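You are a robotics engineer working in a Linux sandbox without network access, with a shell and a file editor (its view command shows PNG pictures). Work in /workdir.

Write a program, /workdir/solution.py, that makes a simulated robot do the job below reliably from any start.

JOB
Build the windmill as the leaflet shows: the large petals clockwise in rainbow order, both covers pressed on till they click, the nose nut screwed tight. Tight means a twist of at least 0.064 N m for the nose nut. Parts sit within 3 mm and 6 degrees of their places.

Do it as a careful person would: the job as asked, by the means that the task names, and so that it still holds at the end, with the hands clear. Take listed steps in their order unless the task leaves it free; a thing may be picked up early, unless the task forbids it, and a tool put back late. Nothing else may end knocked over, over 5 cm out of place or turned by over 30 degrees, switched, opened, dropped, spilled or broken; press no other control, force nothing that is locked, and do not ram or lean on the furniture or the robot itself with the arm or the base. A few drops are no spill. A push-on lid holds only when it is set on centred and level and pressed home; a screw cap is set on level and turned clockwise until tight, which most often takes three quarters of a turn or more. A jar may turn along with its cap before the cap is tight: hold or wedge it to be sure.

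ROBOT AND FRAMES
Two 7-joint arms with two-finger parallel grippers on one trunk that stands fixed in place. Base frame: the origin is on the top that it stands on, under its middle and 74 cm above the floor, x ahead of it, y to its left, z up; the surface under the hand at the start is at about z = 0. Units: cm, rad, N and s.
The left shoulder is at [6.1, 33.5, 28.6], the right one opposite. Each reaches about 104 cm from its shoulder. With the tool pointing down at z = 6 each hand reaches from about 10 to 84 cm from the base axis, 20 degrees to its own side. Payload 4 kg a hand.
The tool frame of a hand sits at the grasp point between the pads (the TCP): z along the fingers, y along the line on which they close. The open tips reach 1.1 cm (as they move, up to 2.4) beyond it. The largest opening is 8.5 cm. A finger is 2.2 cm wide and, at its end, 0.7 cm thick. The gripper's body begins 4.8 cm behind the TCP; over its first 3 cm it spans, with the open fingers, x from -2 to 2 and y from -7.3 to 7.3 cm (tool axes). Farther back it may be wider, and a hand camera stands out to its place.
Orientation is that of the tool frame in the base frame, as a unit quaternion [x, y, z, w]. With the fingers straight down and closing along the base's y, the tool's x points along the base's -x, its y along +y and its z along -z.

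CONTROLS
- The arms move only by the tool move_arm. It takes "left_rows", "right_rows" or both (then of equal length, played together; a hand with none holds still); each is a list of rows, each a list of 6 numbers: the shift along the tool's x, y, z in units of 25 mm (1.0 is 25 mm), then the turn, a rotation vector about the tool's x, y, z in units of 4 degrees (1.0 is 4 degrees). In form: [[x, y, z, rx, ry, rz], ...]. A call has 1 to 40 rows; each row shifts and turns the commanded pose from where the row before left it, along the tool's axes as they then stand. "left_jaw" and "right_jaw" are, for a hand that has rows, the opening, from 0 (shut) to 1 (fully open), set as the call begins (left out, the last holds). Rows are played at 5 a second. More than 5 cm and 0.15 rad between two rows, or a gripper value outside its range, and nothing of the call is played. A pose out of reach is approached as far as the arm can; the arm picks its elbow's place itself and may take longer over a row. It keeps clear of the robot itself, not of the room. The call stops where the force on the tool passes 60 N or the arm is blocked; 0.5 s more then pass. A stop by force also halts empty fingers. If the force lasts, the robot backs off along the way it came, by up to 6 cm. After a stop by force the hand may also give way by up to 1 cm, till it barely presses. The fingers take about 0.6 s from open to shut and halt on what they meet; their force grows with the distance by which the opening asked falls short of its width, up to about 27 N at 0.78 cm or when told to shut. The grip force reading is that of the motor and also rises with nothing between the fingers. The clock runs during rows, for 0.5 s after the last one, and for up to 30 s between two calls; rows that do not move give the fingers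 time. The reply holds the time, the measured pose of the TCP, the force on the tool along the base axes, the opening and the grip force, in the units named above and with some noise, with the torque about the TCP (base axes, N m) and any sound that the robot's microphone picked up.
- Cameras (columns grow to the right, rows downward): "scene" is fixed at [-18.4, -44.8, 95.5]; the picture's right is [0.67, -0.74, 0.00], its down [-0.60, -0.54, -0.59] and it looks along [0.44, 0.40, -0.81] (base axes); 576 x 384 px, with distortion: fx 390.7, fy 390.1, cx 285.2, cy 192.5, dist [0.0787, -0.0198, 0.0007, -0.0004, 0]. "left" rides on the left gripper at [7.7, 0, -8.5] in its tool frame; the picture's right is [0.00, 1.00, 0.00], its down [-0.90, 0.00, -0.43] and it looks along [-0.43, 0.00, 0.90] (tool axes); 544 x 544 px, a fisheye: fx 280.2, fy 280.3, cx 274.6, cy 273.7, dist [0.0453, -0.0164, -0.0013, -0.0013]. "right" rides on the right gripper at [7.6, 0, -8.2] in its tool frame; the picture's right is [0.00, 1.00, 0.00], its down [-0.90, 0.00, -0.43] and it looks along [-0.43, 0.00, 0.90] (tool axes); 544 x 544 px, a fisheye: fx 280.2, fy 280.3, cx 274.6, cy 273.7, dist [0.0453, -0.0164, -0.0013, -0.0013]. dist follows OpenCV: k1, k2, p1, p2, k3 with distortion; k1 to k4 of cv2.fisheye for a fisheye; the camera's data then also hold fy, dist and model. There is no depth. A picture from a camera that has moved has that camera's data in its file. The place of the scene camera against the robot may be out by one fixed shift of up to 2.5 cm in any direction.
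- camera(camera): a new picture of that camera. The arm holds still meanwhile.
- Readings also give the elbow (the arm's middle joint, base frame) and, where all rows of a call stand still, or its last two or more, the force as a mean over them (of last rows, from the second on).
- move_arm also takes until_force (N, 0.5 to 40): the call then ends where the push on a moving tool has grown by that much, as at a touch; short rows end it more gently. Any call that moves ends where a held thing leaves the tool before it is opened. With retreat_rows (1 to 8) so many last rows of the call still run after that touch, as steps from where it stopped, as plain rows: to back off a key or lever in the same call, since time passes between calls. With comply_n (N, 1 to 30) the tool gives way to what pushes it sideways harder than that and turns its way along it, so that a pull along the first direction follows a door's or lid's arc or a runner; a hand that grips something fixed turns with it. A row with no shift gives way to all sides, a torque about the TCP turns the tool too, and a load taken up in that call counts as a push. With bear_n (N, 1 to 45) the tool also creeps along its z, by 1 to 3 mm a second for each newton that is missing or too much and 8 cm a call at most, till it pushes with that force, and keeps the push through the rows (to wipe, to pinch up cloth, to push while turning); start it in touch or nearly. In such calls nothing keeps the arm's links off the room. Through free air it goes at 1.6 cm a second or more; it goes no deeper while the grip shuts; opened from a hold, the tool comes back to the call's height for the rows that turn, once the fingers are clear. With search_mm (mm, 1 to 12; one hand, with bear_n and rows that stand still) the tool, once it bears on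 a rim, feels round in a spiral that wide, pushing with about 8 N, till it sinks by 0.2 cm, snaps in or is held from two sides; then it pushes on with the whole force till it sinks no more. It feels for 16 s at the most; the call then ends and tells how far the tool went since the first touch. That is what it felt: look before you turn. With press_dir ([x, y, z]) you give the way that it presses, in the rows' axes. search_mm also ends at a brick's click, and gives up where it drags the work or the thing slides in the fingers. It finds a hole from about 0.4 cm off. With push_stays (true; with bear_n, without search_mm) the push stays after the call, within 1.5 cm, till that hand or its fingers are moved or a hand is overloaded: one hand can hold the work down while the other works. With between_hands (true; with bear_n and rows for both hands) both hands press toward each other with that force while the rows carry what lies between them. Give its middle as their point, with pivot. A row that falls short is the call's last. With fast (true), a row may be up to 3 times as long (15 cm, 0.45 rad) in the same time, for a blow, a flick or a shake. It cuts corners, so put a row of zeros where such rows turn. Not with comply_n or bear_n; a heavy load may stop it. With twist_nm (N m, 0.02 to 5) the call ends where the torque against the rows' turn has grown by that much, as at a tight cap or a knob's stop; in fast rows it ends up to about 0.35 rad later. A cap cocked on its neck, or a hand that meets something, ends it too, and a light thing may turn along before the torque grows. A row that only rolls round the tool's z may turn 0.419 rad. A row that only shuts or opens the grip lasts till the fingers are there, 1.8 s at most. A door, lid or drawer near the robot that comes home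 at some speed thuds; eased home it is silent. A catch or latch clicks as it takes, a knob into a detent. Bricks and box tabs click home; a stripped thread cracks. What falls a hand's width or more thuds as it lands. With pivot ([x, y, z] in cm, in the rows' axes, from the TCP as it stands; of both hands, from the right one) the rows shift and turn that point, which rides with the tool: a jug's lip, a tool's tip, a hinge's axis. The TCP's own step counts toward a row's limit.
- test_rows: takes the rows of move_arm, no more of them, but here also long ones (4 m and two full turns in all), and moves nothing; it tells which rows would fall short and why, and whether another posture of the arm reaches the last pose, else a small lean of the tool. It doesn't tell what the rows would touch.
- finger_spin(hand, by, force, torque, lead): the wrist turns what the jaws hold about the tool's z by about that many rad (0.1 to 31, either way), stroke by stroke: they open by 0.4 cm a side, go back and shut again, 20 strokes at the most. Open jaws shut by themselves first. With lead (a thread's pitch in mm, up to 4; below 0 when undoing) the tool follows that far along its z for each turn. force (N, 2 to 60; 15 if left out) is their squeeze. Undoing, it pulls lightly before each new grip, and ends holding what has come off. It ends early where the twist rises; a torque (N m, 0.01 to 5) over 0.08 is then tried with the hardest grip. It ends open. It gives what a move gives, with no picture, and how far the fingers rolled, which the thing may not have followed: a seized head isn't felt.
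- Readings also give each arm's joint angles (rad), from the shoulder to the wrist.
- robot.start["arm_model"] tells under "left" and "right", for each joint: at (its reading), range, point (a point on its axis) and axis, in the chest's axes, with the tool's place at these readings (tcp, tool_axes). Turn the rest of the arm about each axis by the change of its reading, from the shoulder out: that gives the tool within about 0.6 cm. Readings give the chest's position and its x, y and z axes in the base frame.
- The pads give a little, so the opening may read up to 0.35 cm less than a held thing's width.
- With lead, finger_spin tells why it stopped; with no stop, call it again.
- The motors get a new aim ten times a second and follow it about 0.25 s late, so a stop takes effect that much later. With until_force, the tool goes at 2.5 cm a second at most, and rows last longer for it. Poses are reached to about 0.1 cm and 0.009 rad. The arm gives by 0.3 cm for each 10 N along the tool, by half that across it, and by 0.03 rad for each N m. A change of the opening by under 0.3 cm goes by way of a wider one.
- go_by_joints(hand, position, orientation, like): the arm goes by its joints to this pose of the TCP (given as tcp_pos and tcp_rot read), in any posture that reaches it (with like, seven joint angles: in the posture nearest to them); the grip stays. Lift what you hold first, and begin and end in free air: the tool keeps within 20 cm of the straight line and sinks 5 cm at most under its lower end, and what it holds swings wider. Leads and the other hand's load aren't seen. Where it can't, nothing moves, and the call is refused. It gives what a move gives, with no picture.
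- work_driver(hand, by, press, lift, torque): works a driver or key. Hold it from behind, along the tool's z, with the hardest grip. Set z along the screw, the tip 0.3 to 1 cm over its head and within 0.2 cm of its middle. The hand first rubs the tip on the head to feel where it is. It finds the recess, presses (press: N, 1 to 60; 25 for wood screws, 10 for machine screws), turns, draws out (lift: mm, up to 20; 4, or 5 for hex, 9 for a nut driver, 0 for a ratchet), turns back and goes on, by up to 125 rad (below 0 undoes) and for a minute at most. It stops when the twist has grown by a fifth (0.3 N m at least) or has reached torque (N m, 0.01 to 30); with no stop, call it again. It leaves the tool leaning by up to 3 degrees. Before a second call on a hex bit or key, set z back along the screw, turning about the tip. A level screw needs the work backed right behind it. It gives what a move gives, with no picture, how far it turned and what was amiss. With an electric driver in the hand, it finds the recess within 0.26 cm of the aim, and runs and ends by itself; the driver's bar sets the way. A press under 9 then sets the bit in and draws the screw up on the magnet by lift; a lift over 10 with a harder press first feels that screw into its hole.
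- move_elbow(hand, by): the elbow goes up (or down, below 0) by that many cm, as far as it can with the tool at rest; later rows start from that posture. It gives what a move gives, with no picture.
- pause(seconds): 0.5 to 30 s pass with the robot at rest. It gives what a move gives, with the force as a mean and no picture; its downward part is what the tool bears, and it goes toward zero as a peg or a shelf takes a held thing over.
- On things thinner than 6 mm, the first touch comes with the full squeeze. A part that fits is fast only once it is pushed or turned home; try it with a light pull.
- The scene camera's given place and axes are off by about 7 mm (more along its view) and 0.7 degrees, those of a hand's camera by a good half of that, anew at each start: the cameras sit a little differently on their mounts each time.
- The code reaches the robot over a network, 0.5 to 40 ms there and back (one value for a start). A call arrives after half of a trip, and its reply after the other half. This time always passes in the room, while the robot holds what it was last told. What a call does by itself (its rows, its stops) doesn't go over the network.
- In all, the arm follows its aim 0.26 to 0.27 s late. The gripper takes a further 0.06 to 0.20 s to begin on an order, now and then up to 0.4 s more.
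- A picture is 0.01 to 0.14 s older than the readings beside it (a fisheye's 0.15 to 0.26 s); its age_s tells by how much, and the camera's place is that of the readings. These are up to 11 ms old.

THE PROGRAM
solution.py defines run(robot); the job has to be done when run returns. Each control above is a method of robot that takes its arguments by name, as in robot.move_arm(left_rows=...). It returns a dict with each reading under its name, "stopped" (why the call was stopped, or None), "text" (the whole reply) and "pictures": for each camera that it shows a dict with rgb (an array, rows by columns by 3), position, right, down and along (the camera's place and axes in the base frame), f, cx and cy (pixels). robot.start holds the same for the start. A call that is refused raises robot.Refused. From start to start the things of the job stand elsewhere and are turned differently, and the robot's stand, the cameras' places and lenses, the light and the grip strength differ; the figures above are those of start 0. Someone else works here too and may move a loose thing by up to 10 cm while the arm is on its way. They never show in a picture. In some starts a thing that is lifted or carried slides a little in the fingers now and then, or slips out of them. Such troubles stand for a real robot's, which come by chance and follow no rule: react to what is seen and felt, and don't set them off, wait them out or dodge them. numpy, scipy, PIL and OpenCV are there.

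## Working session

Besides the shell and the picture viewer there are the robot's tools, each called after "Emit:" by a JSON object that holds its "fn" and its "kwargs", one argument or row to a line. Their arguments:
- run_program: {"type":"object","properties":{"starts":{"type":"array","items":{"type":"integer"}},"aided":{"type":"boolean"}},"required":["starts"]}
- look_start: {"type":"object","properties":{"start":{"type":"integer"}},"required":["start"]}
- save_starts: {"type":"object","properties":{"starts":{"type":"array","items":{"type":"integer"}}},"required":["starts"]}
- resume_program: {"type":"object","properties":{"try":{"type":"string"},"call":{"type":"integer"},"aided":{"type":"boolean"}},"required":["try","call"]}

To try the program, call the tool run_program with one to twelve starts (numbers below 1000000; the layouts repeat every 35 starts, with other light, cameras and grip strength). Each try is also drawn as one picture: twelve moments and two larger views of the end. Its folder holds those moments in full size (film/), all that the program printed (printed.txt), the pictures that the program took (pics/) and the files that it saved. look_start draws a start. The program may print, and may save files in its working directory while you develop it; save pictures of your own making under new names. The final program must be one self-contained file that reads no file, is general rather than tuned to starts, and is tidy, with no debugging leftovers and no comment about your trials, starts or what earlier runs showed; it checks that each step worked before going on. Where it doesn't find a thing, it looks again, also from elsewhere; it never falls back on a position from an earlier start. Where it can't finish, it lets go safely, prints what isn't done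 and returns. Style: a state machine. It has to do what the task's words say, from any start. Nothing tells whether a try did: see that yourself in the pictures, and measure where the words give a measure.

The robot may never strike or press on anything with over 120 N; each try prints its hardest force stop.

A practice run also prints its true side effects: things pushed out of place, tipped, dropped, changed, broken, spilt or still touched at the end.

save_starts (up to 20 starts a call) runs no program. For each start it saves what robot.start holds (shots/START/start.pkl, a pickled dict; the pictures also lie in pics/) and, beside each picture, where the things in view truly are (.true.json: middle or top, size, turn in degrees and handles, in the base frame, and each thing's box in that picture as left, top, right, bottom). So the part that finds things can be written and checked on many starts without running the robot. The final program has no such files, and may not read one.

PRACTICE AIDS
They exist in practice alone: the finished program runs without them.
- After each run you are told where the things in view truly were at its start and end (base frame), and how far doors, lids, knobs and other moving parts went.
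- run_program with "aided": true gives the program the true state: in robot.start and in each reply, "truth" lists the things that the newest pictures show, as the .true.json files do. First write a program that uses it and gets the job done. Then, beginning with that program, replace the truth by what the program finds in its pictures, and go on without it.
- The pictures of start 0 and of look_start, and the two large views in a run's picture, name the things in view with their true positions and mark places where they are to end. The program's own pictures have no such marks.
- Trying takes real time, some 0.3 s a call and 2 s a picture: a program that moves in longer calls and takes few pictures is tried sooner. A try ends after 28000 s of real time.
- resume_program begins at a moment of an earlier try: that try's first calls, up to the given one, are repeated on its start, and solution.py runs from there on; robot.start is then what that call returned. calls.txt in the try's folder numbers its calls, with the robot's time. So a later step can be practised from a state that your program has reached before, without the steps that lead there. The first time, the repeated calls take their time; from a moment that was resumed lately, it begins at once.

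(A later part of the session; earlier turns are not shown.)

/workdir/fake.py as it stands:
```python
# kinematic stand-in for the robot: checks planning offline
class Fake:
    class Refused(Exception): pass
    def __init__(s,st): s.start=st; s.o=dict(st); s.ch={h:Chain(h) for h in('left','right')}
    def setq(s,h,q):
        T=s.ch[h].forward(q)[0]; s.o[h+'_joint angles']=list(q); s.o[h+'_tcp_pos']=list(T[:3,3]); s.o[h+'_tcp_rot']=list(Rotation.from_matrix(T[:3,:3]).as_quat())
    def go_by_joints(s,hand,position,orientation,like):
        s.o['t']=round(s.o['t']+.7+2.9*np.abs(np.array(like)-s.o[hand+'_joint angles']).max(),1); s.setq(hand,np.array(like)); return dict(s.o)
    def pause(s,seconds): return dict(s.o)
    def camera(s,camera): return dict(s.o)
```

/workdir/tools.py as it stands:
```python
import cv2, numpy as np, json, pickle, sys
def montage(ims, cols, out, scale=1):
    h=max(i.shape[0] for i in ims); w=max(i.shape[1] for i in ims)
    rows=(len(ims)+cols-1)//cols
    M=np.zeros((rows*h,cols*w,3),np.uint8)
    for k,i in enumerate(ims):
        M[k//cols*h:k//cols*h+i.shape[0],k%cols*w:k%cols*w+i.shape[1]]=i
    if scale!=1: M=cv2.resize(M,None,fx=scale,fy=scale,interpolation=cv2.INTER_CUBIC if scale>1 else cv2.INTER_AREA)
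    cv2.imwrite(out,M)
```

```bash
cd /workdir && cat src/k_job.py harness.py build.py dev.py
```

```text
# ----------------------------------------------------------------------------------------------
# The job, as a state machine
# ----------------------------------------------------------------------------------------------

HELD = np.array([0.06, 0.02, 0.06, 0.006, 0.015, 0.006])
SLIPPED = np.array([0.6, 0.05, 0.6, 0.03, 0.3, 0.03])
TRIES = 8


class State(enum.Enum):
    SURVEY, CHOOSE, SEARCH, PICK, DECIDE, HAND_OVER, REST, FIT, RECOVER, FINISH = range(10)


class Job:
    def __init__(self, robot):
        self.robot, self.bench, self.room = robot, Bench(), Room()
        self.arms = left, right = Arm(robot, "left", self.room), Arm(robot, "right", self.room)
        left.other, right.other = right, left
        self.part = self.arm = self.reach = None
        self.clearing = False
        self.clear_of_rotor = set()
        self.troubles = collections.Counter()

    def run(self, state=State.SURVEY):
        while state:
            try:
                state = getattr(self, state.name.lower())()
            except Trouble as trouble:
                print(f"{self.part.name if self.part else 'start'}: {trouble}")
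                self.troubles[self.part] += 1
                state = State.RECOVER if self.troubles[self.part] < TRIES else State.FINISH

    # Looking

    def screens(self, arm):
        """What may hide things from an arm's camera, besides its own gripper."""
        return [arm.other.gripper] + [a.carried for a in self.arms if a.load]

    def look(self, arm):
        view = arm.look()
        self.bench.notice(view, self.screens(arm))
        return view

    def look_round(self):
        """Pictures of the whole table, and of the axle from near by."""
        views = []
        for arm in self.arms:
            arm.other.park()
            s = arm.chain.sign
            for spot, distance, side, lean in (((10, 36 * s, 0), 40, 120, -10), ((-12, 34 * s, 0), 38, 60, -10),
                                               ((-10, 4 * s, 0), 38, 30, -10), ((0, 0, 9), 20, 70, 20),
                                               ((0, 0, 9), 20, -70, 20)):
                views.append(look_at(arm, self.room.axle + spot, distance, rad(side * s), rad(lean)))
        return [view for view in views if view]

    def survey(self):
        views = [View(self.robot.start, arm.camera) for arm in self.arms]
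        for view in views:
            mount_from_fingers(view)
        cradle = find_cradle(views)
        if not cradle:
            raise Trouble("the cradle is not in sight")
        self.room.axle = cradle.pose[:3, 3]
        views += self.look_round()
        self.bench.calibrate(cradle, views)
        self.room.axle, self.room.leaflet = self.bench.foot, self.bench.leaflet.pose
        self.bench.find_parts(self.bench.parts, views)
        return State.CHOOSE

    def nearest_arm(self, spot):
        return min(self.arms, key=lambda arm: abs(length(spot - arm.chain.shoulder) - 45))

    def search(self):
        """Looks for the parts that are missing: round the place where one was last seen, else all over."""
        bench = self.bench
        lost = [p for p in bench.parts if p.pose is None]
        spot = bench.last_seen.pop(lost[0], None)
        if spot is None:
            views = self.look_round()
        else:
            arm = self.nearest_arm(spot)
            arm.other.park()
            views = [look_at(arm, spot * [1, 1, 0], 30, rad(side), rad(10)) for side in (70, -70)]
            views = [view for view in views if view]
        for view in views:
            bench.notice(view, [])
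        lost = [p for p in bench.parts if p.pose is None]
        bench.find_parts(lost, views)
        self.clear_of_rotor -= set(lost)
        if spot is None and lost[0].pose is None:
            raise Trouble(f"the {lost[0].name} is not in sight")
        return State.CHOOSE

    def measure_hold(self, arm, views):
        """Finds how the load sits in the fingers."""
        if arm.opening < 0.6 * arm.grip.width - 0.15:
            self.let_fall(arm)
        others = neighbours(arm.carried.middle, self.bench.others(), 20) + [arm.other.gripper]
        pads = arm.tool @ shift(z=1.6)
        fits = [refine(arm.carried, views, others, HELD, pads), refine(arm.carried, views, others, SLIPPED, pads)]
        marks = [likeness(fit, views, others) for fit in fits]
        note("hold", np.round(marks, 2), *[untwist(inverse(pads) @ f.pose @ inverse(arm.carried.pose) @ pads).round(3) for f in fits])
        best = fits[int(marks[1] > marks[0] + 0.04)]
        if max(marks) < 0.25:
            self.let_fall(arm)
        arm.load = best.at(inverse(arm.tool) @ best.pose)

    def let_fall(self, arm):
        self.bench.lose(self.part, arm.carried.middle)
        arm.load = None
        raise Trouble("it is no longer in the fingers")

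    # Planning

    def rotor(self):
        return Thing("rotor", ROTOR, None, self.bench.axle.pose)

    def cost_of_fitting(self, arm, limit):
        """What it takes to get a load built in: straight away, by way of the other hand, or of the table."""
        things = self.bench.others(self.part)
        cost = plan_fit(arm, self.bench.seats(self.part), things, limit=limit).cost if arm.grip.fitting else limit
        if cost > PASSING_COST and limit > PASSING_COST:
            cost = min([cost] + [PASSING_COST + entry[0] for entry in partners(arm)])
        if cost > RESTING_COST:
            cost = min(cost, RESTING_COST + self.cost_of_resting(arm, cost - RESTING_COST))
        return cost

    def cost_of_resting(self, arm, limit):
        seats, costs = resting_places(self.part, self.bench, self.part.middle)
        return plan_fit(arm, seats, self.bench.others(self.part), costs, limit).cost

    def in_the_way(self, part):
        """Whether the part could not be picked up any more once the large petals are on."""
        things = self.bench.others(part) + [self.rotor()]
        return length(part.middle[:2] - self.bench.foot[:2]) < 30 and (
            is_covered(part, things) or plan_take(self.arms, part, things, lambda arm, _: 0)[0] > 3 + plan_take(
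                self.arms, part, things[:-1], lambda arm, _: 0)[0])

    def choose(self):
        bench = self.bench
        waiting = [p for p in bench.parts if p not in bench.built]
        if not waiting:
            return State.FINISH
        self.part, self.clearing = waiting[0], False
        if any(p.pose is None for p in waiting):
            return State.SEARCH
        if self.part.shape is LARGE_PETAL:
            for part in waiting[1:]:
                if part not in self.clear_of_rotor and self.in_the_way(part):
                    self.part, self.clearing = part, True
                    break
                self.clear_of_rotor.add(part)
        onward = self.cost_of_resting if self.clearing else self.cost_of_fitting
        cost, self.arm, grip, self.reach = plan_take(self.arms, self.part, bench.others(self.part), onward)
        if not self.arm:
            bench.lose(self.part)
            raise Trouble("there is no way to pick it up")
        self.arm.grip = grip
        note("CHOOSE", self.part.name, "clearing" * self.clearing, self.arm.side, "cost %.1f" % cost, "w", grip.width, "dir", (-grip.pose[:3, 2]).round(2))
        return State.PICK

    # Handling

    def pick(self):
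        arm, part, grip, way = self.arm, self.part, self.arm.grip, self.reach.way
        held = inverse(way[0]) @ part.pose
        arm.other.park()
        if abs(arm.opening - grip.opening) > 0.2:
            arm.set_opening(grip.opening)
        arm.go(self.reach.q)
        views = [self.look(arm)]
        if part.pose is not None:
            arm.glide(*way[-2:0:-1], way[0] @ shift(z=-3), until_force=10)
            views.append(self.look(arm))
        if part.pose is not None:
            others = self.bench.near(part)
            upright = not part.shape.blades and tilt_of(part.pose) < 0.02 and part.pose[2, 3] < 0.05
            seen = refine(part, views, others, STANDING if upright else FREE)
            note("pick", "%.2f" % likeness(seen, views, others), untwist(inverse(part.pose) @ seen.pose).round(3))
            if likeness(seen, views, others) < LIKELY or gap(seen.pose, part.pose)[0] > 0.6:
                self.bench.lose(part)
            else:
                part.pose = seen.pose if part.shape.blades or not upright else moved(part.pose, (seen.pose - part.pose)[:3, 3])
        if any(p.pose is None for p in self.bench.parts):
            raise Trouble("something is no longer where it was")
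        target = part.pose @ inverse(held)
        arm.glide(target @ shift(z=-1.6))
        arm.settle(target, until_force=6)
        note("at", untwist(inverse(target) @ arm.tool).round(3))
        if gap(arm.tool, target)[0] > 0.25:
            self.bench.lose(part)
            raise Trouble("the fingers met something on their way in")
        self.take(arm, part, part.pose, held)
        arm.rise(5)
        return State.DECIDE

    def take(self, arm, part, place, held):
        """Shuts the fingers on a part, which they centre and square between them."""
        error = untwist(inverse(arm.tool) @ place @ inverse(held)) * [1, 0, 1, 0, 1, 0]
        arm.set_opening(0)
        note("shut", arm.opening, "of", arm.grip.width, arm.force)
        if not -0.45 < arm.opening - arm.grip.width < 0.3:
            arm.set_opening(arm.grip.opening)
            if part.pose is not None:
                self.bench.lose(part)
            raise Trouble("the fingers did not close on it as they should")
        arm.load, part.pose = part.at(twist(error) @ held), None

    def decide(self):
        """With the part in hand: on to its seat, to the other hand, or back onto the table."""
        arm, bench = self.arm, self.bench
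        self.measure_hold(arm, [self.look(arm)])
        if self.clearing:
            return State.REST
        if arm.grip.fitting:
            self.reach = plan_fit(arm.alone, bench.seats(self.part), bench.others(), limit=PASSING_COST + 3)
            if self.reach.way:
                return State.FIT
        return State.HAND_OVER if partners(arm) else State.REST

    def hand_over(self):
        giver, taker, part = self.arm, self.arm.other, self.part
        for _, grip, relative in partners(giver)[:4]:
            meeting = plan_pass(giver, relative, grip)
            if meeting:
                break
        else:
            return State.REST
        posture, reach = meeting
        held = inverse(relative) @ giver.load.pose
        taker.grip = grip
        giver.go(posture)
        taker.set_opening(grip.opening)
        taker.go(reach.q)
        taker.glide(*reach.way[-2:0:-1], giver.carried.pose @ inverse(held) @ shift(z=-4), until_force=10)
        self.measure_hold(giver, [giver.look(), taker.look()])
        target = giver.carried.pose @ inverse(held)
        taker.glide(target @ shift(z=-2))
        taker.settle(target, until_force=6)
        note("at", untwist(inverse(target) @ taker.tool).round(3))
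        if gap(taker.tool, target)[0] > 0.25:
            raise Trouble("the second hand did not get to it")
        self.take(taker, part, giver.carried.pose, held)
        self.arm = taker
        self.release(giver, PLAY, 11)
        giver.park()
        return State.DECIDE

    def release(self, arm, by=RELEASE, back=8):
        arm.set_opening(arm.grip.width + by)
        arm.load = None
        arm.glide(arm.tool @ shift(z=-back))

    def rest(self):
        """Lays the part on a free stretch of the table, so that it is easy to pick up again."""
        arm, part, bench = self.arm, self.part, self.bench
        seats, costs = resting_places(part, bench, arm.carried.middle)
        for _ in range(8):
            reach = plan_fit(arm.alone, seats, bench.others(), costs)
            if not reach.way:
                raise Trouble("there is no place to lay it down")
            onward = lambda a, _: 0 if a.grip.width == (HEAD_WIDTH if part.shape is LARGE_PETAL else 0.2) or not part.shape.blades else np.inf
            if plan_take(self.arms, part.at(seats[reach.choice]), bench.others() + [self.rotor()], onward)[0] < 3:
                break
            costs[reach.choice] += 10
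        arm.other.park()
        arm.go(reach.q)
        self.measure_hold(arm, [self.look(arm)])
        target = seats[reach.choice] @ inverse(arm.load.pose)
        arm.glide(moved(target, 0.8 * Z))
        arm.glide(moved(target, -0.15 * Z), step=0.2, until_force=2.5)
        place = arm.carried.pose
        note("rest", untwist(inverse(seats[reach.choice]) @ place).round(3), arm.force)
        self.release(arm)
        part.pose = moved(place, -lowest_point(part.shape, place) * Z)
        self.clear_of_rotor.add(part)
        view = self.look(arm)
        arm.rise()
        return State.CHOOSE

    def fit(self):
        arm, part, bench, reach = self.arm, self.part, self.bench, self.reach
        hub = bench.hub_of(part) if part.shape in HUBS else None
        entry = PEG_LENGTH if hub else AXLE_TOP - LEVELS[part.shape]

        def tool_at(height):
            return moved(bench.seats(part)[reach.choice] @ inverse(arm.load.pose), height * Z)

        arm.other.park()
        arm.go(reach.q)
        arm.glide(*[t for t in reach.way[-2:0:-1] if t[2, 3] > tool_at(entry + 2)[2, 3]], tool_at(entry + 1.0), until_force=8)
        view = self.look(arm)
        self.measure_hold(arm, [view])
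        if hub:
            before = hub.pose
            seen = bench.follow_hub(hub, [view], self.screens(arm))
            note("hub", None if seen is None else untwist(inverse(before) @ seen).round(3))
        arm.settle(tool_at(entry + 0.3))
        seat = bench.seats(part)[reach.choice]
        for height in ([entry - 1.6] if entry > 2.5 else []) + [-0.1]:
            reply = arm.glide(tool_at(height), step=0.25 if height > entry - 2 else 0.5, until_force=5)
            note("down", reply["stopped"], untwist(inverse(seat) @ arm.carried.pose).round(3), arm.force)
            if reply["stopped"]:
                break
        if part.shape in (LARGE_COVER, SMALL_COVER):
            reply = arm.glide(tool_at(-1.2), step=0.1, until_force=30)
            note("press", reply["stopped"], untwist(inverse(seat) @ arm.carried.pose).round(3), arm.force, extra(reply))
            arm.glide(tool_at((arm.carried.pose - seat)[2, 3] + 0.03 * arm.force[2]))
        if part.shape is NUT:
            for _ in range(2):
                reply = arm.call("finger_spin", hand=arm.side, by=12, force=20, torque=0.08, lead=0.8)
                note("spin", reply["stopped"], untwist(inverse(seat) @ arm.carried.pose).round(3), arm.force, extra(reply))
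        elif (arm.carried.pose - seat)[2, 3] > 0.25:
            arm.look()
            raise Trouble("it did not go down into its seat")
        self.release(arm)
        bench.build_in(part, seat)
        self.room.rotor_top = max(p.cloud[:, 2].max() for p in bench.built) if len(bench.built) > 2 else 0
        view = self.look(arm)
        if part.shape in SOCKETS or hub:
            bench.follow_hub(hub or part, [view], [])
        seen = refine(part, [view], bench.near(part), FREE / 3)
        note("seated", "%.2f" % likeness(seen, [view], bench.near(part)), untwist(inverse(part.pose) @ seen.pose).round(3))
        arm.rise()
        return State.CHOOSE

    def recover(self):
        for arm in self.arms:
            if arm.load:
                arm.rise(3)
            else:
                arm.glide(arm.tool @ shift(z=-5)) if arm.clearance(arm.q, arm.hand_balls()) < 0 else None
                arm.rise()
        return State.DECIDE if self.arm and self.arm.load else State.CHOOSE

    def finish(self):
        for arm in self.arms:
            arm.park()
        print("not done:", [p.name for p in self.bench.parts if p not in self.bench.built])


def run(robot):
    Job(robot).run()


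# ---- development harness ----
import pickle,time,os,re,traceback
RESUME=None
_log=open('notes.txt','w'); _calls=[]
def note(*a): print('[%d %.0f]'%(len(_calls)+_base,_calls[-1][2].get('t',0) if _calls else 0),*[re.sub(r'\s+',' ',str(x)) for x in a],file=_log,flush=True)
def extra(r): return [l for l in r['text'].split('\n') if not re.match(r'(t:|left_|right_|chest)',l)]
_base=0
np.set_printoptions(precision=3,suppress=True,linewidth=190)
SHAPES={k:v for k,v in globals().items() if isinstance(v,Shape)}
def snapshot(job):
    b=job.bench; ix=b.parts.index; nm={id(v):k for k,v in SHAPES.items()}
    return dict(fx=[(t.name,nm[id(t.shape)],t.colour,t.pose) for t in b.fixtures],parts=[p.pose for p in b.parts],built=[ix(p) for p in b.built],
      sockets={ix(p):k for p,k in b.sockets.items()},last={ix(p):k for p,k in b.last_seen.items()},clear=[ix(p) for p in job.clear_of_rotor],top=job.room.rotor_top,
      part=ix(job.part) if job.part else None,arm=job.arms.index(job.arm) if job.arm else None,clearing=job.clearing,
      arms=[(a.camera.mount,a.load.pose if a.load else None,dict(vars(a.grip)) if a.grip else None) for a in job.arms])
def restore(job,d):
    b=job.bench
    b.fixtures=[Thing(n,SHAPES[s],c,p) for n,s,c,p in d['fx']]; b.axle,b.leaflet=b.fixtures[1:3]
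    for p,q in zip(b.parts,d['parts']): p.pose=q
    b.built=[b.parts[i] for i in d['built']]; b.sockets={b.parts[i]:k for i,k in d['sockets'].items()}; b.last_seen={b.parts[i]:k for i,k in d['last'].items()}
    job.clear_of_rotor={b.parts[i] for i in d['clear']}; job.room.rotor_top=d['top']; job.room.axle=b.foot; job.room.leaflet=b.leaflet.pose
    job.part=None if d['part'] is None else b.parts[d['part']]; job.arm=None if d['arm'] is None else job.arms[d['arm']]; job.clearing=d['clearing']
    for a,(m,l,g) in zip(job.arms,d['arms']):
        a.camera.mount=m; a.load=None if l is None else job.part.at(l); a.grip=g and Grip(**g)
def run(robot):
    global _base
    snaps={}
    class R:
        Refused=robot.Refused; start=robot.start
        def __getattr__(s,k):
            def f(**a):
                o=getattr(robot,k)(**a)
                _calls.append((k,a,{n:v for n,v in o.items() if n!='pictures'}))
                if o['stopped'] and not a.get('until_force') or extra(o) and k in('move_arm','pause','go_by_joints') and not a.get('until_force'): note('!',k,o['stopped'],extra(o))
                return o
            return f
    state=State.SURVEY
    if RESUME:
        old=pickle.load(open(f'/workdir/runs/{RESUME[0]}/log.pkl','rb')); R.start=old['start']; _base=RESUME[1]
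        job=Job(R()); name,d=old['snaps'][RESUME[1]]; restore(job,d); state=State[name]
        for a in job.arms: a.read(robot.start)
    else: job=Job(R())
    def watch(name):
        inner=getattr(job,name.lower())
        def outer():
            if name in('CHOOSE','DECIDE') and job.bench.fixtures: snaps[len(_calls)+_base]=(name,snapshot(job))
            if name not in('CHOOSE','PICK'): note(name)
            if STOP(job,name): note('stop'); return None
            try: return inner()
            except Trouble as t: note('TROUBLE',t); raise
        setattr(job,name.lower(),outer)
    for st in State: watch(st.name)
    def see(inner):
        def outer(arm):
            v=inner(arm)
            if job.bench.fixtures: snaps[len(_calls)+_base]=('LOOK',snapshot(job))
            return v
        return outer
    Arm.look=see(Arm.look)
    t0=time.time()
    try: job.run(state)
    except Exception: note(traceback.format_exc()); print(traceback.format_exc()[-600:])
    finally:
        note('real %.0f cpu %.0f'%(time.time()-t0,time.process_time()))
        pickle.dump(dict(start=R.start,calls=_calls,base=_base,snaps=snaps),open('log.pkl','wb'))
def STOP(job,name): return sum(job.troubles.values())>=2
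import glob,sys
parts=sorted(glob.glob('/workdir/src/*.py'))
extra=sys.argv[1:]
if any(e.startswith('-') for e in extra):
    upto=[e for e in extra if e.startswith('-')][0][1:]; parts=[p for p in parts if p.split('/')[-1][0]<=upto]; extra=[e for e in extra if not e.startswith('-')]
s=''.join(open(p).read() for p in parts+extra)
compile(s,'solution.py','exec'); open('/workdir/solution.py','w').write(s); print(len(s.splitlines()),'lines')
import glob,pickle,json,time,sys,os
for f in sorted(glob.glob('/workdir/src/*.py')): exec(compile(open(f).read(),f,'exec'))
from tools import montage
np.set_printoptions(precision=3,suppress=True,linewidth=190)
PAL=np.array([[150,120,80],[80,50,30],[255,255,255],[0,0,0],[255,0,0],[255,140,0],[255,255,0],[0,200,0],[0,160,160],[0,80,255],[160,0,255]],np.uint8)[:,::-1]
def truth(s):
    th={}
    for c in ('scene','left','right'):
        for t in json.load(open(f'shots/{s}/pics/000_{c}.true.json'))['things']: th[(t['name'],tuple(t['centre']))]=t
    return list(th.values())
def start(s): return pickle.load(open(f'shots/{s}/start.pkl','rb'))
def survey(path):
    log=pickle.load(open(path,'rb'))
    cams={s:Camera(log[0],s) for s in('left','right')}
    first=[View(log[0],cams[s]) for s in cams]
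    for v in first: mount_from_fingers(v)
    return first,[View(e,cams[next(iter(e['pictures']))]) for e in log[1:]]
def draw(v,things,spot=None,half=None,zoom=2,gain=1.4):
    im=cv2.resize(np.clip(v.rgb[...,::-1]*float(gain),0,255).astype(np.uint8),None,fx=zoom,fy=zoom,interpolation=cv2.INTER_CUBIC)
    for t in things:
        ch,_=visible_edges(t,v,[o for o in things if o is not t])
        for p in v.pixels(apply(t.pose,t.shape.points[ch])): cv2.circle(im,tuple(np.round((p+.5)*zoom-.5).astype(int)),0,(255,0,255) if t.colour in(GREEN,YELLOW,WHITE,TEAL) else (0,255,0))
    if spot is not None:
        c=np.clip((v.pixels(np.array(spot,float))*zoom).astype(int),half,544*zoom-half); im=im[c[1]-half:c[1]+half,c[0]-half:c[0]+half]
    return im
def zyx(T): return np.degrees(Rotation.from_matrix(T[:3,:3]).as_euler('ZYX')).round(0)
def world(path,cache=True):
    "bench+arms from a survey log"
    pk=path.replace('.pkl','_w.pkl'); st=pickle.load(open(path,'rb'))[0]
    exec(open('/workdir/fake.py').read(),globals())
    R=Fake(st); room=Room(); L,Rt=Arm(R,'left',room),Arm(R,'right',room); L.other,Rt.other=Rt,L
    b=Bench()
    if cache and os.path.exists(pk):
        fx,ps,m=pickle.load(open(pk,'rb'))
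        b.fixtures=[Thing(n,sh,c,p) for (n,sh,c),p in zip([('cradle',CRADLE,None),('axle',AXLE,None),('leaflet',LEAFLET,None),('rack',LARGE_RACK,BROWN),('rack',LARGE_RACK,BROWN),('rack',SMALL_RACK,BROWN)],fx)]
        b.axle,b.leaflet=b.fixtures[1:3]
        for p,q in zip(b.parts,ps): p.pose=q
    else:
        first,views=survey(path); b.calibrate(find_cradle(first),first+views); b.find_parts(b.parts,first+views); m=[v.camera.mount for v in first]
        pickle.dump(([f.pose for f in b.fixtures],[p.pose for p in b.parts],m),open(pk,'wb'))
    L.camera.mount,Rt.camera.mount=m; room.axle=b.foot; room.leaflet=b.leaflet.pose
    return b,L,Rt,room
AX={0:(34,-3),1:(34,-8),2:(34,-13),3:(29,22),4:(34,17),5:(34,-3),6:(34,-3),7:(29,2),8:(34,-8),9:(34,-23),10:(34,-3),11:(34,-13),12:(34,-3),13:(34,7),14:(29,2),15:(34,17),16:(34,17),17:(29,-18),18:(34,17),19:(34,-13),20:(34,7),21:(34,-3),22:(34,-18),23:(34,17),24:(34,-3)}
def true_world(s):
    exec(open('/workdir/fake.py').read(),globals())
    R=Fake(start(s)); room=Room(); L,Rt=Arm(R,'left',room),Arm(R,'right',room); L.other,Rt.other=Rt,L
    b=Bench(); A=shift(*AX[s])
    b.fixtures=[Thing('cradle',CRADLE,None,A),Thing('axle',AXLE,None,A),Thing('leaflet',LEAFLET,None,A@shift(30,28)),Thing('rack',LARGE_RACK,BROWN,A@shift(-.5,19)),Thing('rack',LARGE_RACK,BROWN,A@shift(-.5,-19)),Thing('rack',SMALL_RACK,BROWN,A@shift(14.5,-17)@turn(Z*np.pi/2))]
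    b.axle,b.leaflet=b.fixtures[1:3]; room.axle=b.foot; room.leaflet=b.leaflet.pose
    sh={'axle collar':COLLAR,'large hub':LARGE_HUB,'large petal':LARGE_PETAL,'small hub':SMALL_HUB,'small petal':SMALL_PETAL,'large hub cover':LARGE_COVER,'small hub cover':SMALL_COVER,'nose nut':NUT}
    odd=[]
    for t in truth(s):
        if t['name'] not in sh: continue
        S=sh[t['name']]; T=turn(Z*rad(t['yaw']))
        if S.blades:
            if abs(t['tilt']-(38.5 if S is LARGE_PETAL else 81))<1.6: T=T@S.rests[0]
            elif t['tilt']<5: T=T@turn(Y*rad(t['tilt']))
            else: odd.append((t['name'],t['tilt'])); continue
        T=moved(T,np.array(t['centre'])-apply(T,S.middle))
        if not S.blades: T[2,3]=0
        next(p for p in b.parts if p.shape is S and p.pose is None).pose=T
    for a in (L,Rt): a.park()
    return b,L,Rt,room,odd
def sketch(b,part,half=22,k=8,tool=None,opening=2):
    im=np.full((2*half*k,2*half*k,3),(90,130,160),np.uint8); c=part.middle
    def px(p): return np.round(np.c_[c[1]-p[:,1]+half,c[0]-p[:,0]+half]*k).astype(np.int32)
    for t in sorted(b.others(),key=lambda t:t.middle[2]):
        col=(120,120,120) if t.colour is None else tuple(map(int,PAL[t.colour]))
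        if t is part: col=(255,0,255)
        for sld in t.shape.solids+t.shape.blades:
            h=cv2.convexHull(px(apply(t.pose,sld))); cv2.fillPoly(im,[h],col); cv2.polylines(im,[h],True,(0,0,0))
    if tool is not None:
        for sld in gripper_bulk(opening).solids: cv2.polylines(im,[cv2.convexHull(px(apply(tool,sld)))],True,(255,255,0))
    return im
```

```bash
cd /workdir && python3 build.py harness.py && ls runs
```

```text
2103 lines
003_start1
004_start1
005_start0
006_start0
007_start0
007_start17
007_start3
007_start9
008_start0
008_start1
008_start12
008_start16
008_start3
008_start9
```

Emit:
{"fn": "run_program", "kwargs": {
  "starts": [1,4,16]
}}

```text
start 1: the program ran to its end; ended at 157 s after 61 calls; force stops 0; side effects: none; picture: runs/009_start1/film.png
truly, at the start (base frame, cm): axle collar middle [29.2, 5.3, 0.7], turned 5.0 degrees; large hub middle [24.6, 36.9, 2.0], turned -83.0 degrees; large petal middle [44.8, 2.8, 1.2], turned 9.0 degrees; large petal middle [25.7, -40.7, 1.2], turned 161.0 degrees; large petal middle [9.9, -12.2, 1.2], turned 110.0 degrees; large petal middle [45.6, 28.9, 1.2], turned -171.0 degrees; large petal middle [29.8, -18.9, 1.2], turned 18.0 degrees; large petal middle [12.5, 12.7, 1.2], turned -80.0 degrees; small hub middle [32.4, -55.6, 2.0], turned -167.0 degrees; small petal middle [60.6, -27.4, 1.4], turned 51.0 degrees; small petal middle [49.1, -19.1, 2.0], turned -87.0 degrees; small petal middle [25.5, -5.5, 1.4], turned -74.0 degrees; large hub cover middle [38.6, 46.0, 0.8], turned -54.0 degrees; small hub cover middle [57.3, -43.1, 0.8], turned 119.0 degrees; nose nut middle [47.0, -33.9, 0.9], turned -33.0 degrees; leaflet middle [63.9, 20.8, 13.3],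 turned -89.0 degrees
truly, at the end (base frame, cm): axle collar middle [29.2, 5.3, 0.7], turned 5.0 degrees; large hub middle [24.6, 36.9, 2.0], turned -83.0 degrees; large petal middle [44.8, 2.8, 1.2], turned 9.0 degrees; large petal middle [25.7, -40.7, 1.2], turned 161.0 degrees; large petal middle [9.9, -12.2, 1.2], turned 110.0 degrees; large petal middle [45.6, 28.9, 1.2], turned -171.0 degrees; large petal middle [29.8, -18.9, 1.2], turned 18.0 degrees; large petal middle [12.5, 12.7, 1.2], turned -80.0 degrees; small hub middle [32.4, -55.6, 2.0], turned -167.0 degrees; small petal middle [60.6, -27.4, 1.4], turned 51.0 degrees; small petal middle [49.1, -19.1, 2.0], turned -87.0 degrees; small petal middle [25.5, -5.5, 1.4], turned -74.0 degrees; large hub cover middle [38.6, 46.0, 0.8], turned -54.0 degrees; small hub cover middle [57.3, -43.1, 0.8], turned 119.0 degrees; nose nut middle [47.0, -33.9, 0.9], turned -33.0 degrees; windmill stick middle [47.1, -8.0, 8.0], turned -90.0 degrees
collar: something is no longer where it was
collar: something is no longer where it was

start 4: the program ran to its end; ended at 534 s after 312 calls; force stops 0; side effects: mill petal large is still touched; picture: runs/009_start4/film.png
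truly, at the start (base frame, cm): axle collar middle [30.2, 24.2, 0.7], turned 127.0 degrees; large hub middle [10.6, 48.5, 2.0], turned 8.0 degrees; large petal middle [42.7, 27.8, 1.2], turned -88.0 degrees; large petal middle [19.3, 24.8, 1.2], turned -35.0 degrees; large petal middle [41.9, -6.6, 2.9], turned -90.0 degrees; large petal middle [31.1, 46.4, 1.2], turned -159.0 degrees; large petal middle [29.5, -11.5, 1.2], turned 84.0 degrees; large petal middle [20.3, 12.4, 1.2], turned -173.0 degrees; small hub middle [13.1, -10.0, 2.0], turned -24.0 degrees; small petal middle [44.3, -22.1, 1.4], turned -116.0 degrees; small petal middle [59.3, 0.5, 1.4], turned -5.0 degrees; small petal middle [52.7, 8.1, 1.4], turned -87.0 degrees; large hub cover middle [26.0, 58.5, 0.8], turned 8.0 degrees; small hub cover middle [33.6, -29.1, 0.8], turned -157.0 degrees; nose nut middle [37.3, -19.4, 0.9], turned -151.0 degrees; leaflet middle [60.3, 49.8, 13.3], turned -89.0 degrees
truly, at the end (base frame, cm): large hub middle [34.0, 17.0, 6.0], turned -17.0 degrees; large petal middle [41.4, 14.5, 6.5], turned -17.0 degrees; large petal middle [35.6, 9.3, 6.3], turned -77.0 degrees; large petal middle [28.2, 11.8, 6.2], turned -137.0 degrees; large petal middle [26.6, 19.5, 6.4], turned 162.0 degrees; large petal middle [32.3, 24.5, 9.5], turned 103.0 degrees; large petal middle [58.9, -19.2, 1.2], turned 90.0 degrees; small hub middle [13.1, -10.0, 2.0], turned -24.0 degrees; small petal middle [44.3, -22.1, 1.4], turned -116.0 degrees; small petal middle [59.3, 0.5, 1.4], turned -5.0 degrees; small petal middle [52.7, 8.1, 1.4], turned -87.0 degrees; large hub cover middle [26.0, 58.5, 0.8], turned 8.0 degrees; small hub cover middle [33.6, -29.1, 0.8], turned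 -157.0 degrees; nose nut middle [37.3, -19.4, 0.9], turned -151.0 degrees; windmill stick middle [47.1, 17.0, 8.0], turned -90.0 degrees; leaflet middle [60.3, 49.8, 13.3], turned -89.0 degrees
large hub: it did not go down into its seat
blue petal: it is no longer in the fingers

start 16: the program ran to its end; ended at 348 s after 198 calls; force stops 0; side effects: mill petal large is still touched; picture: runs/009_start16/film.png
truly, at the start (base frame, cm): axle collar middle [37.4, 9.4, 0.7], turned 9.0 degrees; large hub middle [17.9, 58.0, 2.0], turned -132.0 degrees; large petal middle [33.6, 40.6, 2.9], turned 90.0 degrees; large petal middle [55.0, -18.1, 1.2], turned 28.0 degrees; large petal middle [22.1, 12.7, 1.2], turned -147.0 degrees; large petal middle [45.4, 47.4, 1.2], turned -17.0 degrees; large petal middle [31.7, 0.9, 1.5], turned -172.0 degrees; large petal middle [45.4, 64.5, 1.2], turned 107.0 degrees; small hub middle [8.5, 13.0, 2.0], turned -136.0 degrees; small petal middle [23.7, -10.1, 1.4], turned 152.0 degrees; small petal middle [66.7, 7.4, 1.4], turned 51.0 degrees; small petal middle [52.2, 12.1, 1.4], turned 147.0 degrees; large hub cover middle [30.7, 27.7, 0.8], turned -77.0 degrees; small hub cover middle [37.0, -38.5, 0.8], turned 178.0 degrees; nose nut middle [14.7, -10.5, 0.9], turned 103.0 degrees; windmill stick middle [47.1, 17.0, 8.0], turned -90.0 degrees
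truly, at the end (base frame, cm): large hub middle [34.1, 17.0, 6.0], turned 166.0 degrees; large petal middle [39.6, 22.4, 9.0], turned 45.0 degrees; large petal middle [55.0, -18.1, 1.2], turned 28.0 degrees; large petal middle [35.0, -18.9, 1.2], turned -60.0 degrees; large petal middle [45.4, 47.4, 1.2], turned -17.0 degrees; large petal middle [58.9, -4.0, 1.2], turned 120.0 degrees; large petal middle [45.4, 64.5, 1.2], turned 107.0 degrees; small hub middle [8.5, 13.0, 2.0], turned -136.0 degrees; small petal middle [23.7, -10.1, 1.4], turned 152.0 degrees; small petal middle [66.7, 7.4, 1.4], turned 51.0 degrees; small petal middle [52.2, 12.1, 1.4], turned 147.0 degrees; large hub cover middle [26.0, 52.9, 0.8], turned -17.0 degrees; small hub cover middle [37.0, -38.5, 0.8], turned 178.0 degrees; windmill stick middle [47.1, 17.0, 8.0], turned -90.0 degrees; leaflet middle [64.1, 42.4, 13.3], turned -87.0 degrees
red petal: it did not go down into its seat
red petal: it is no longer in the fingers
```

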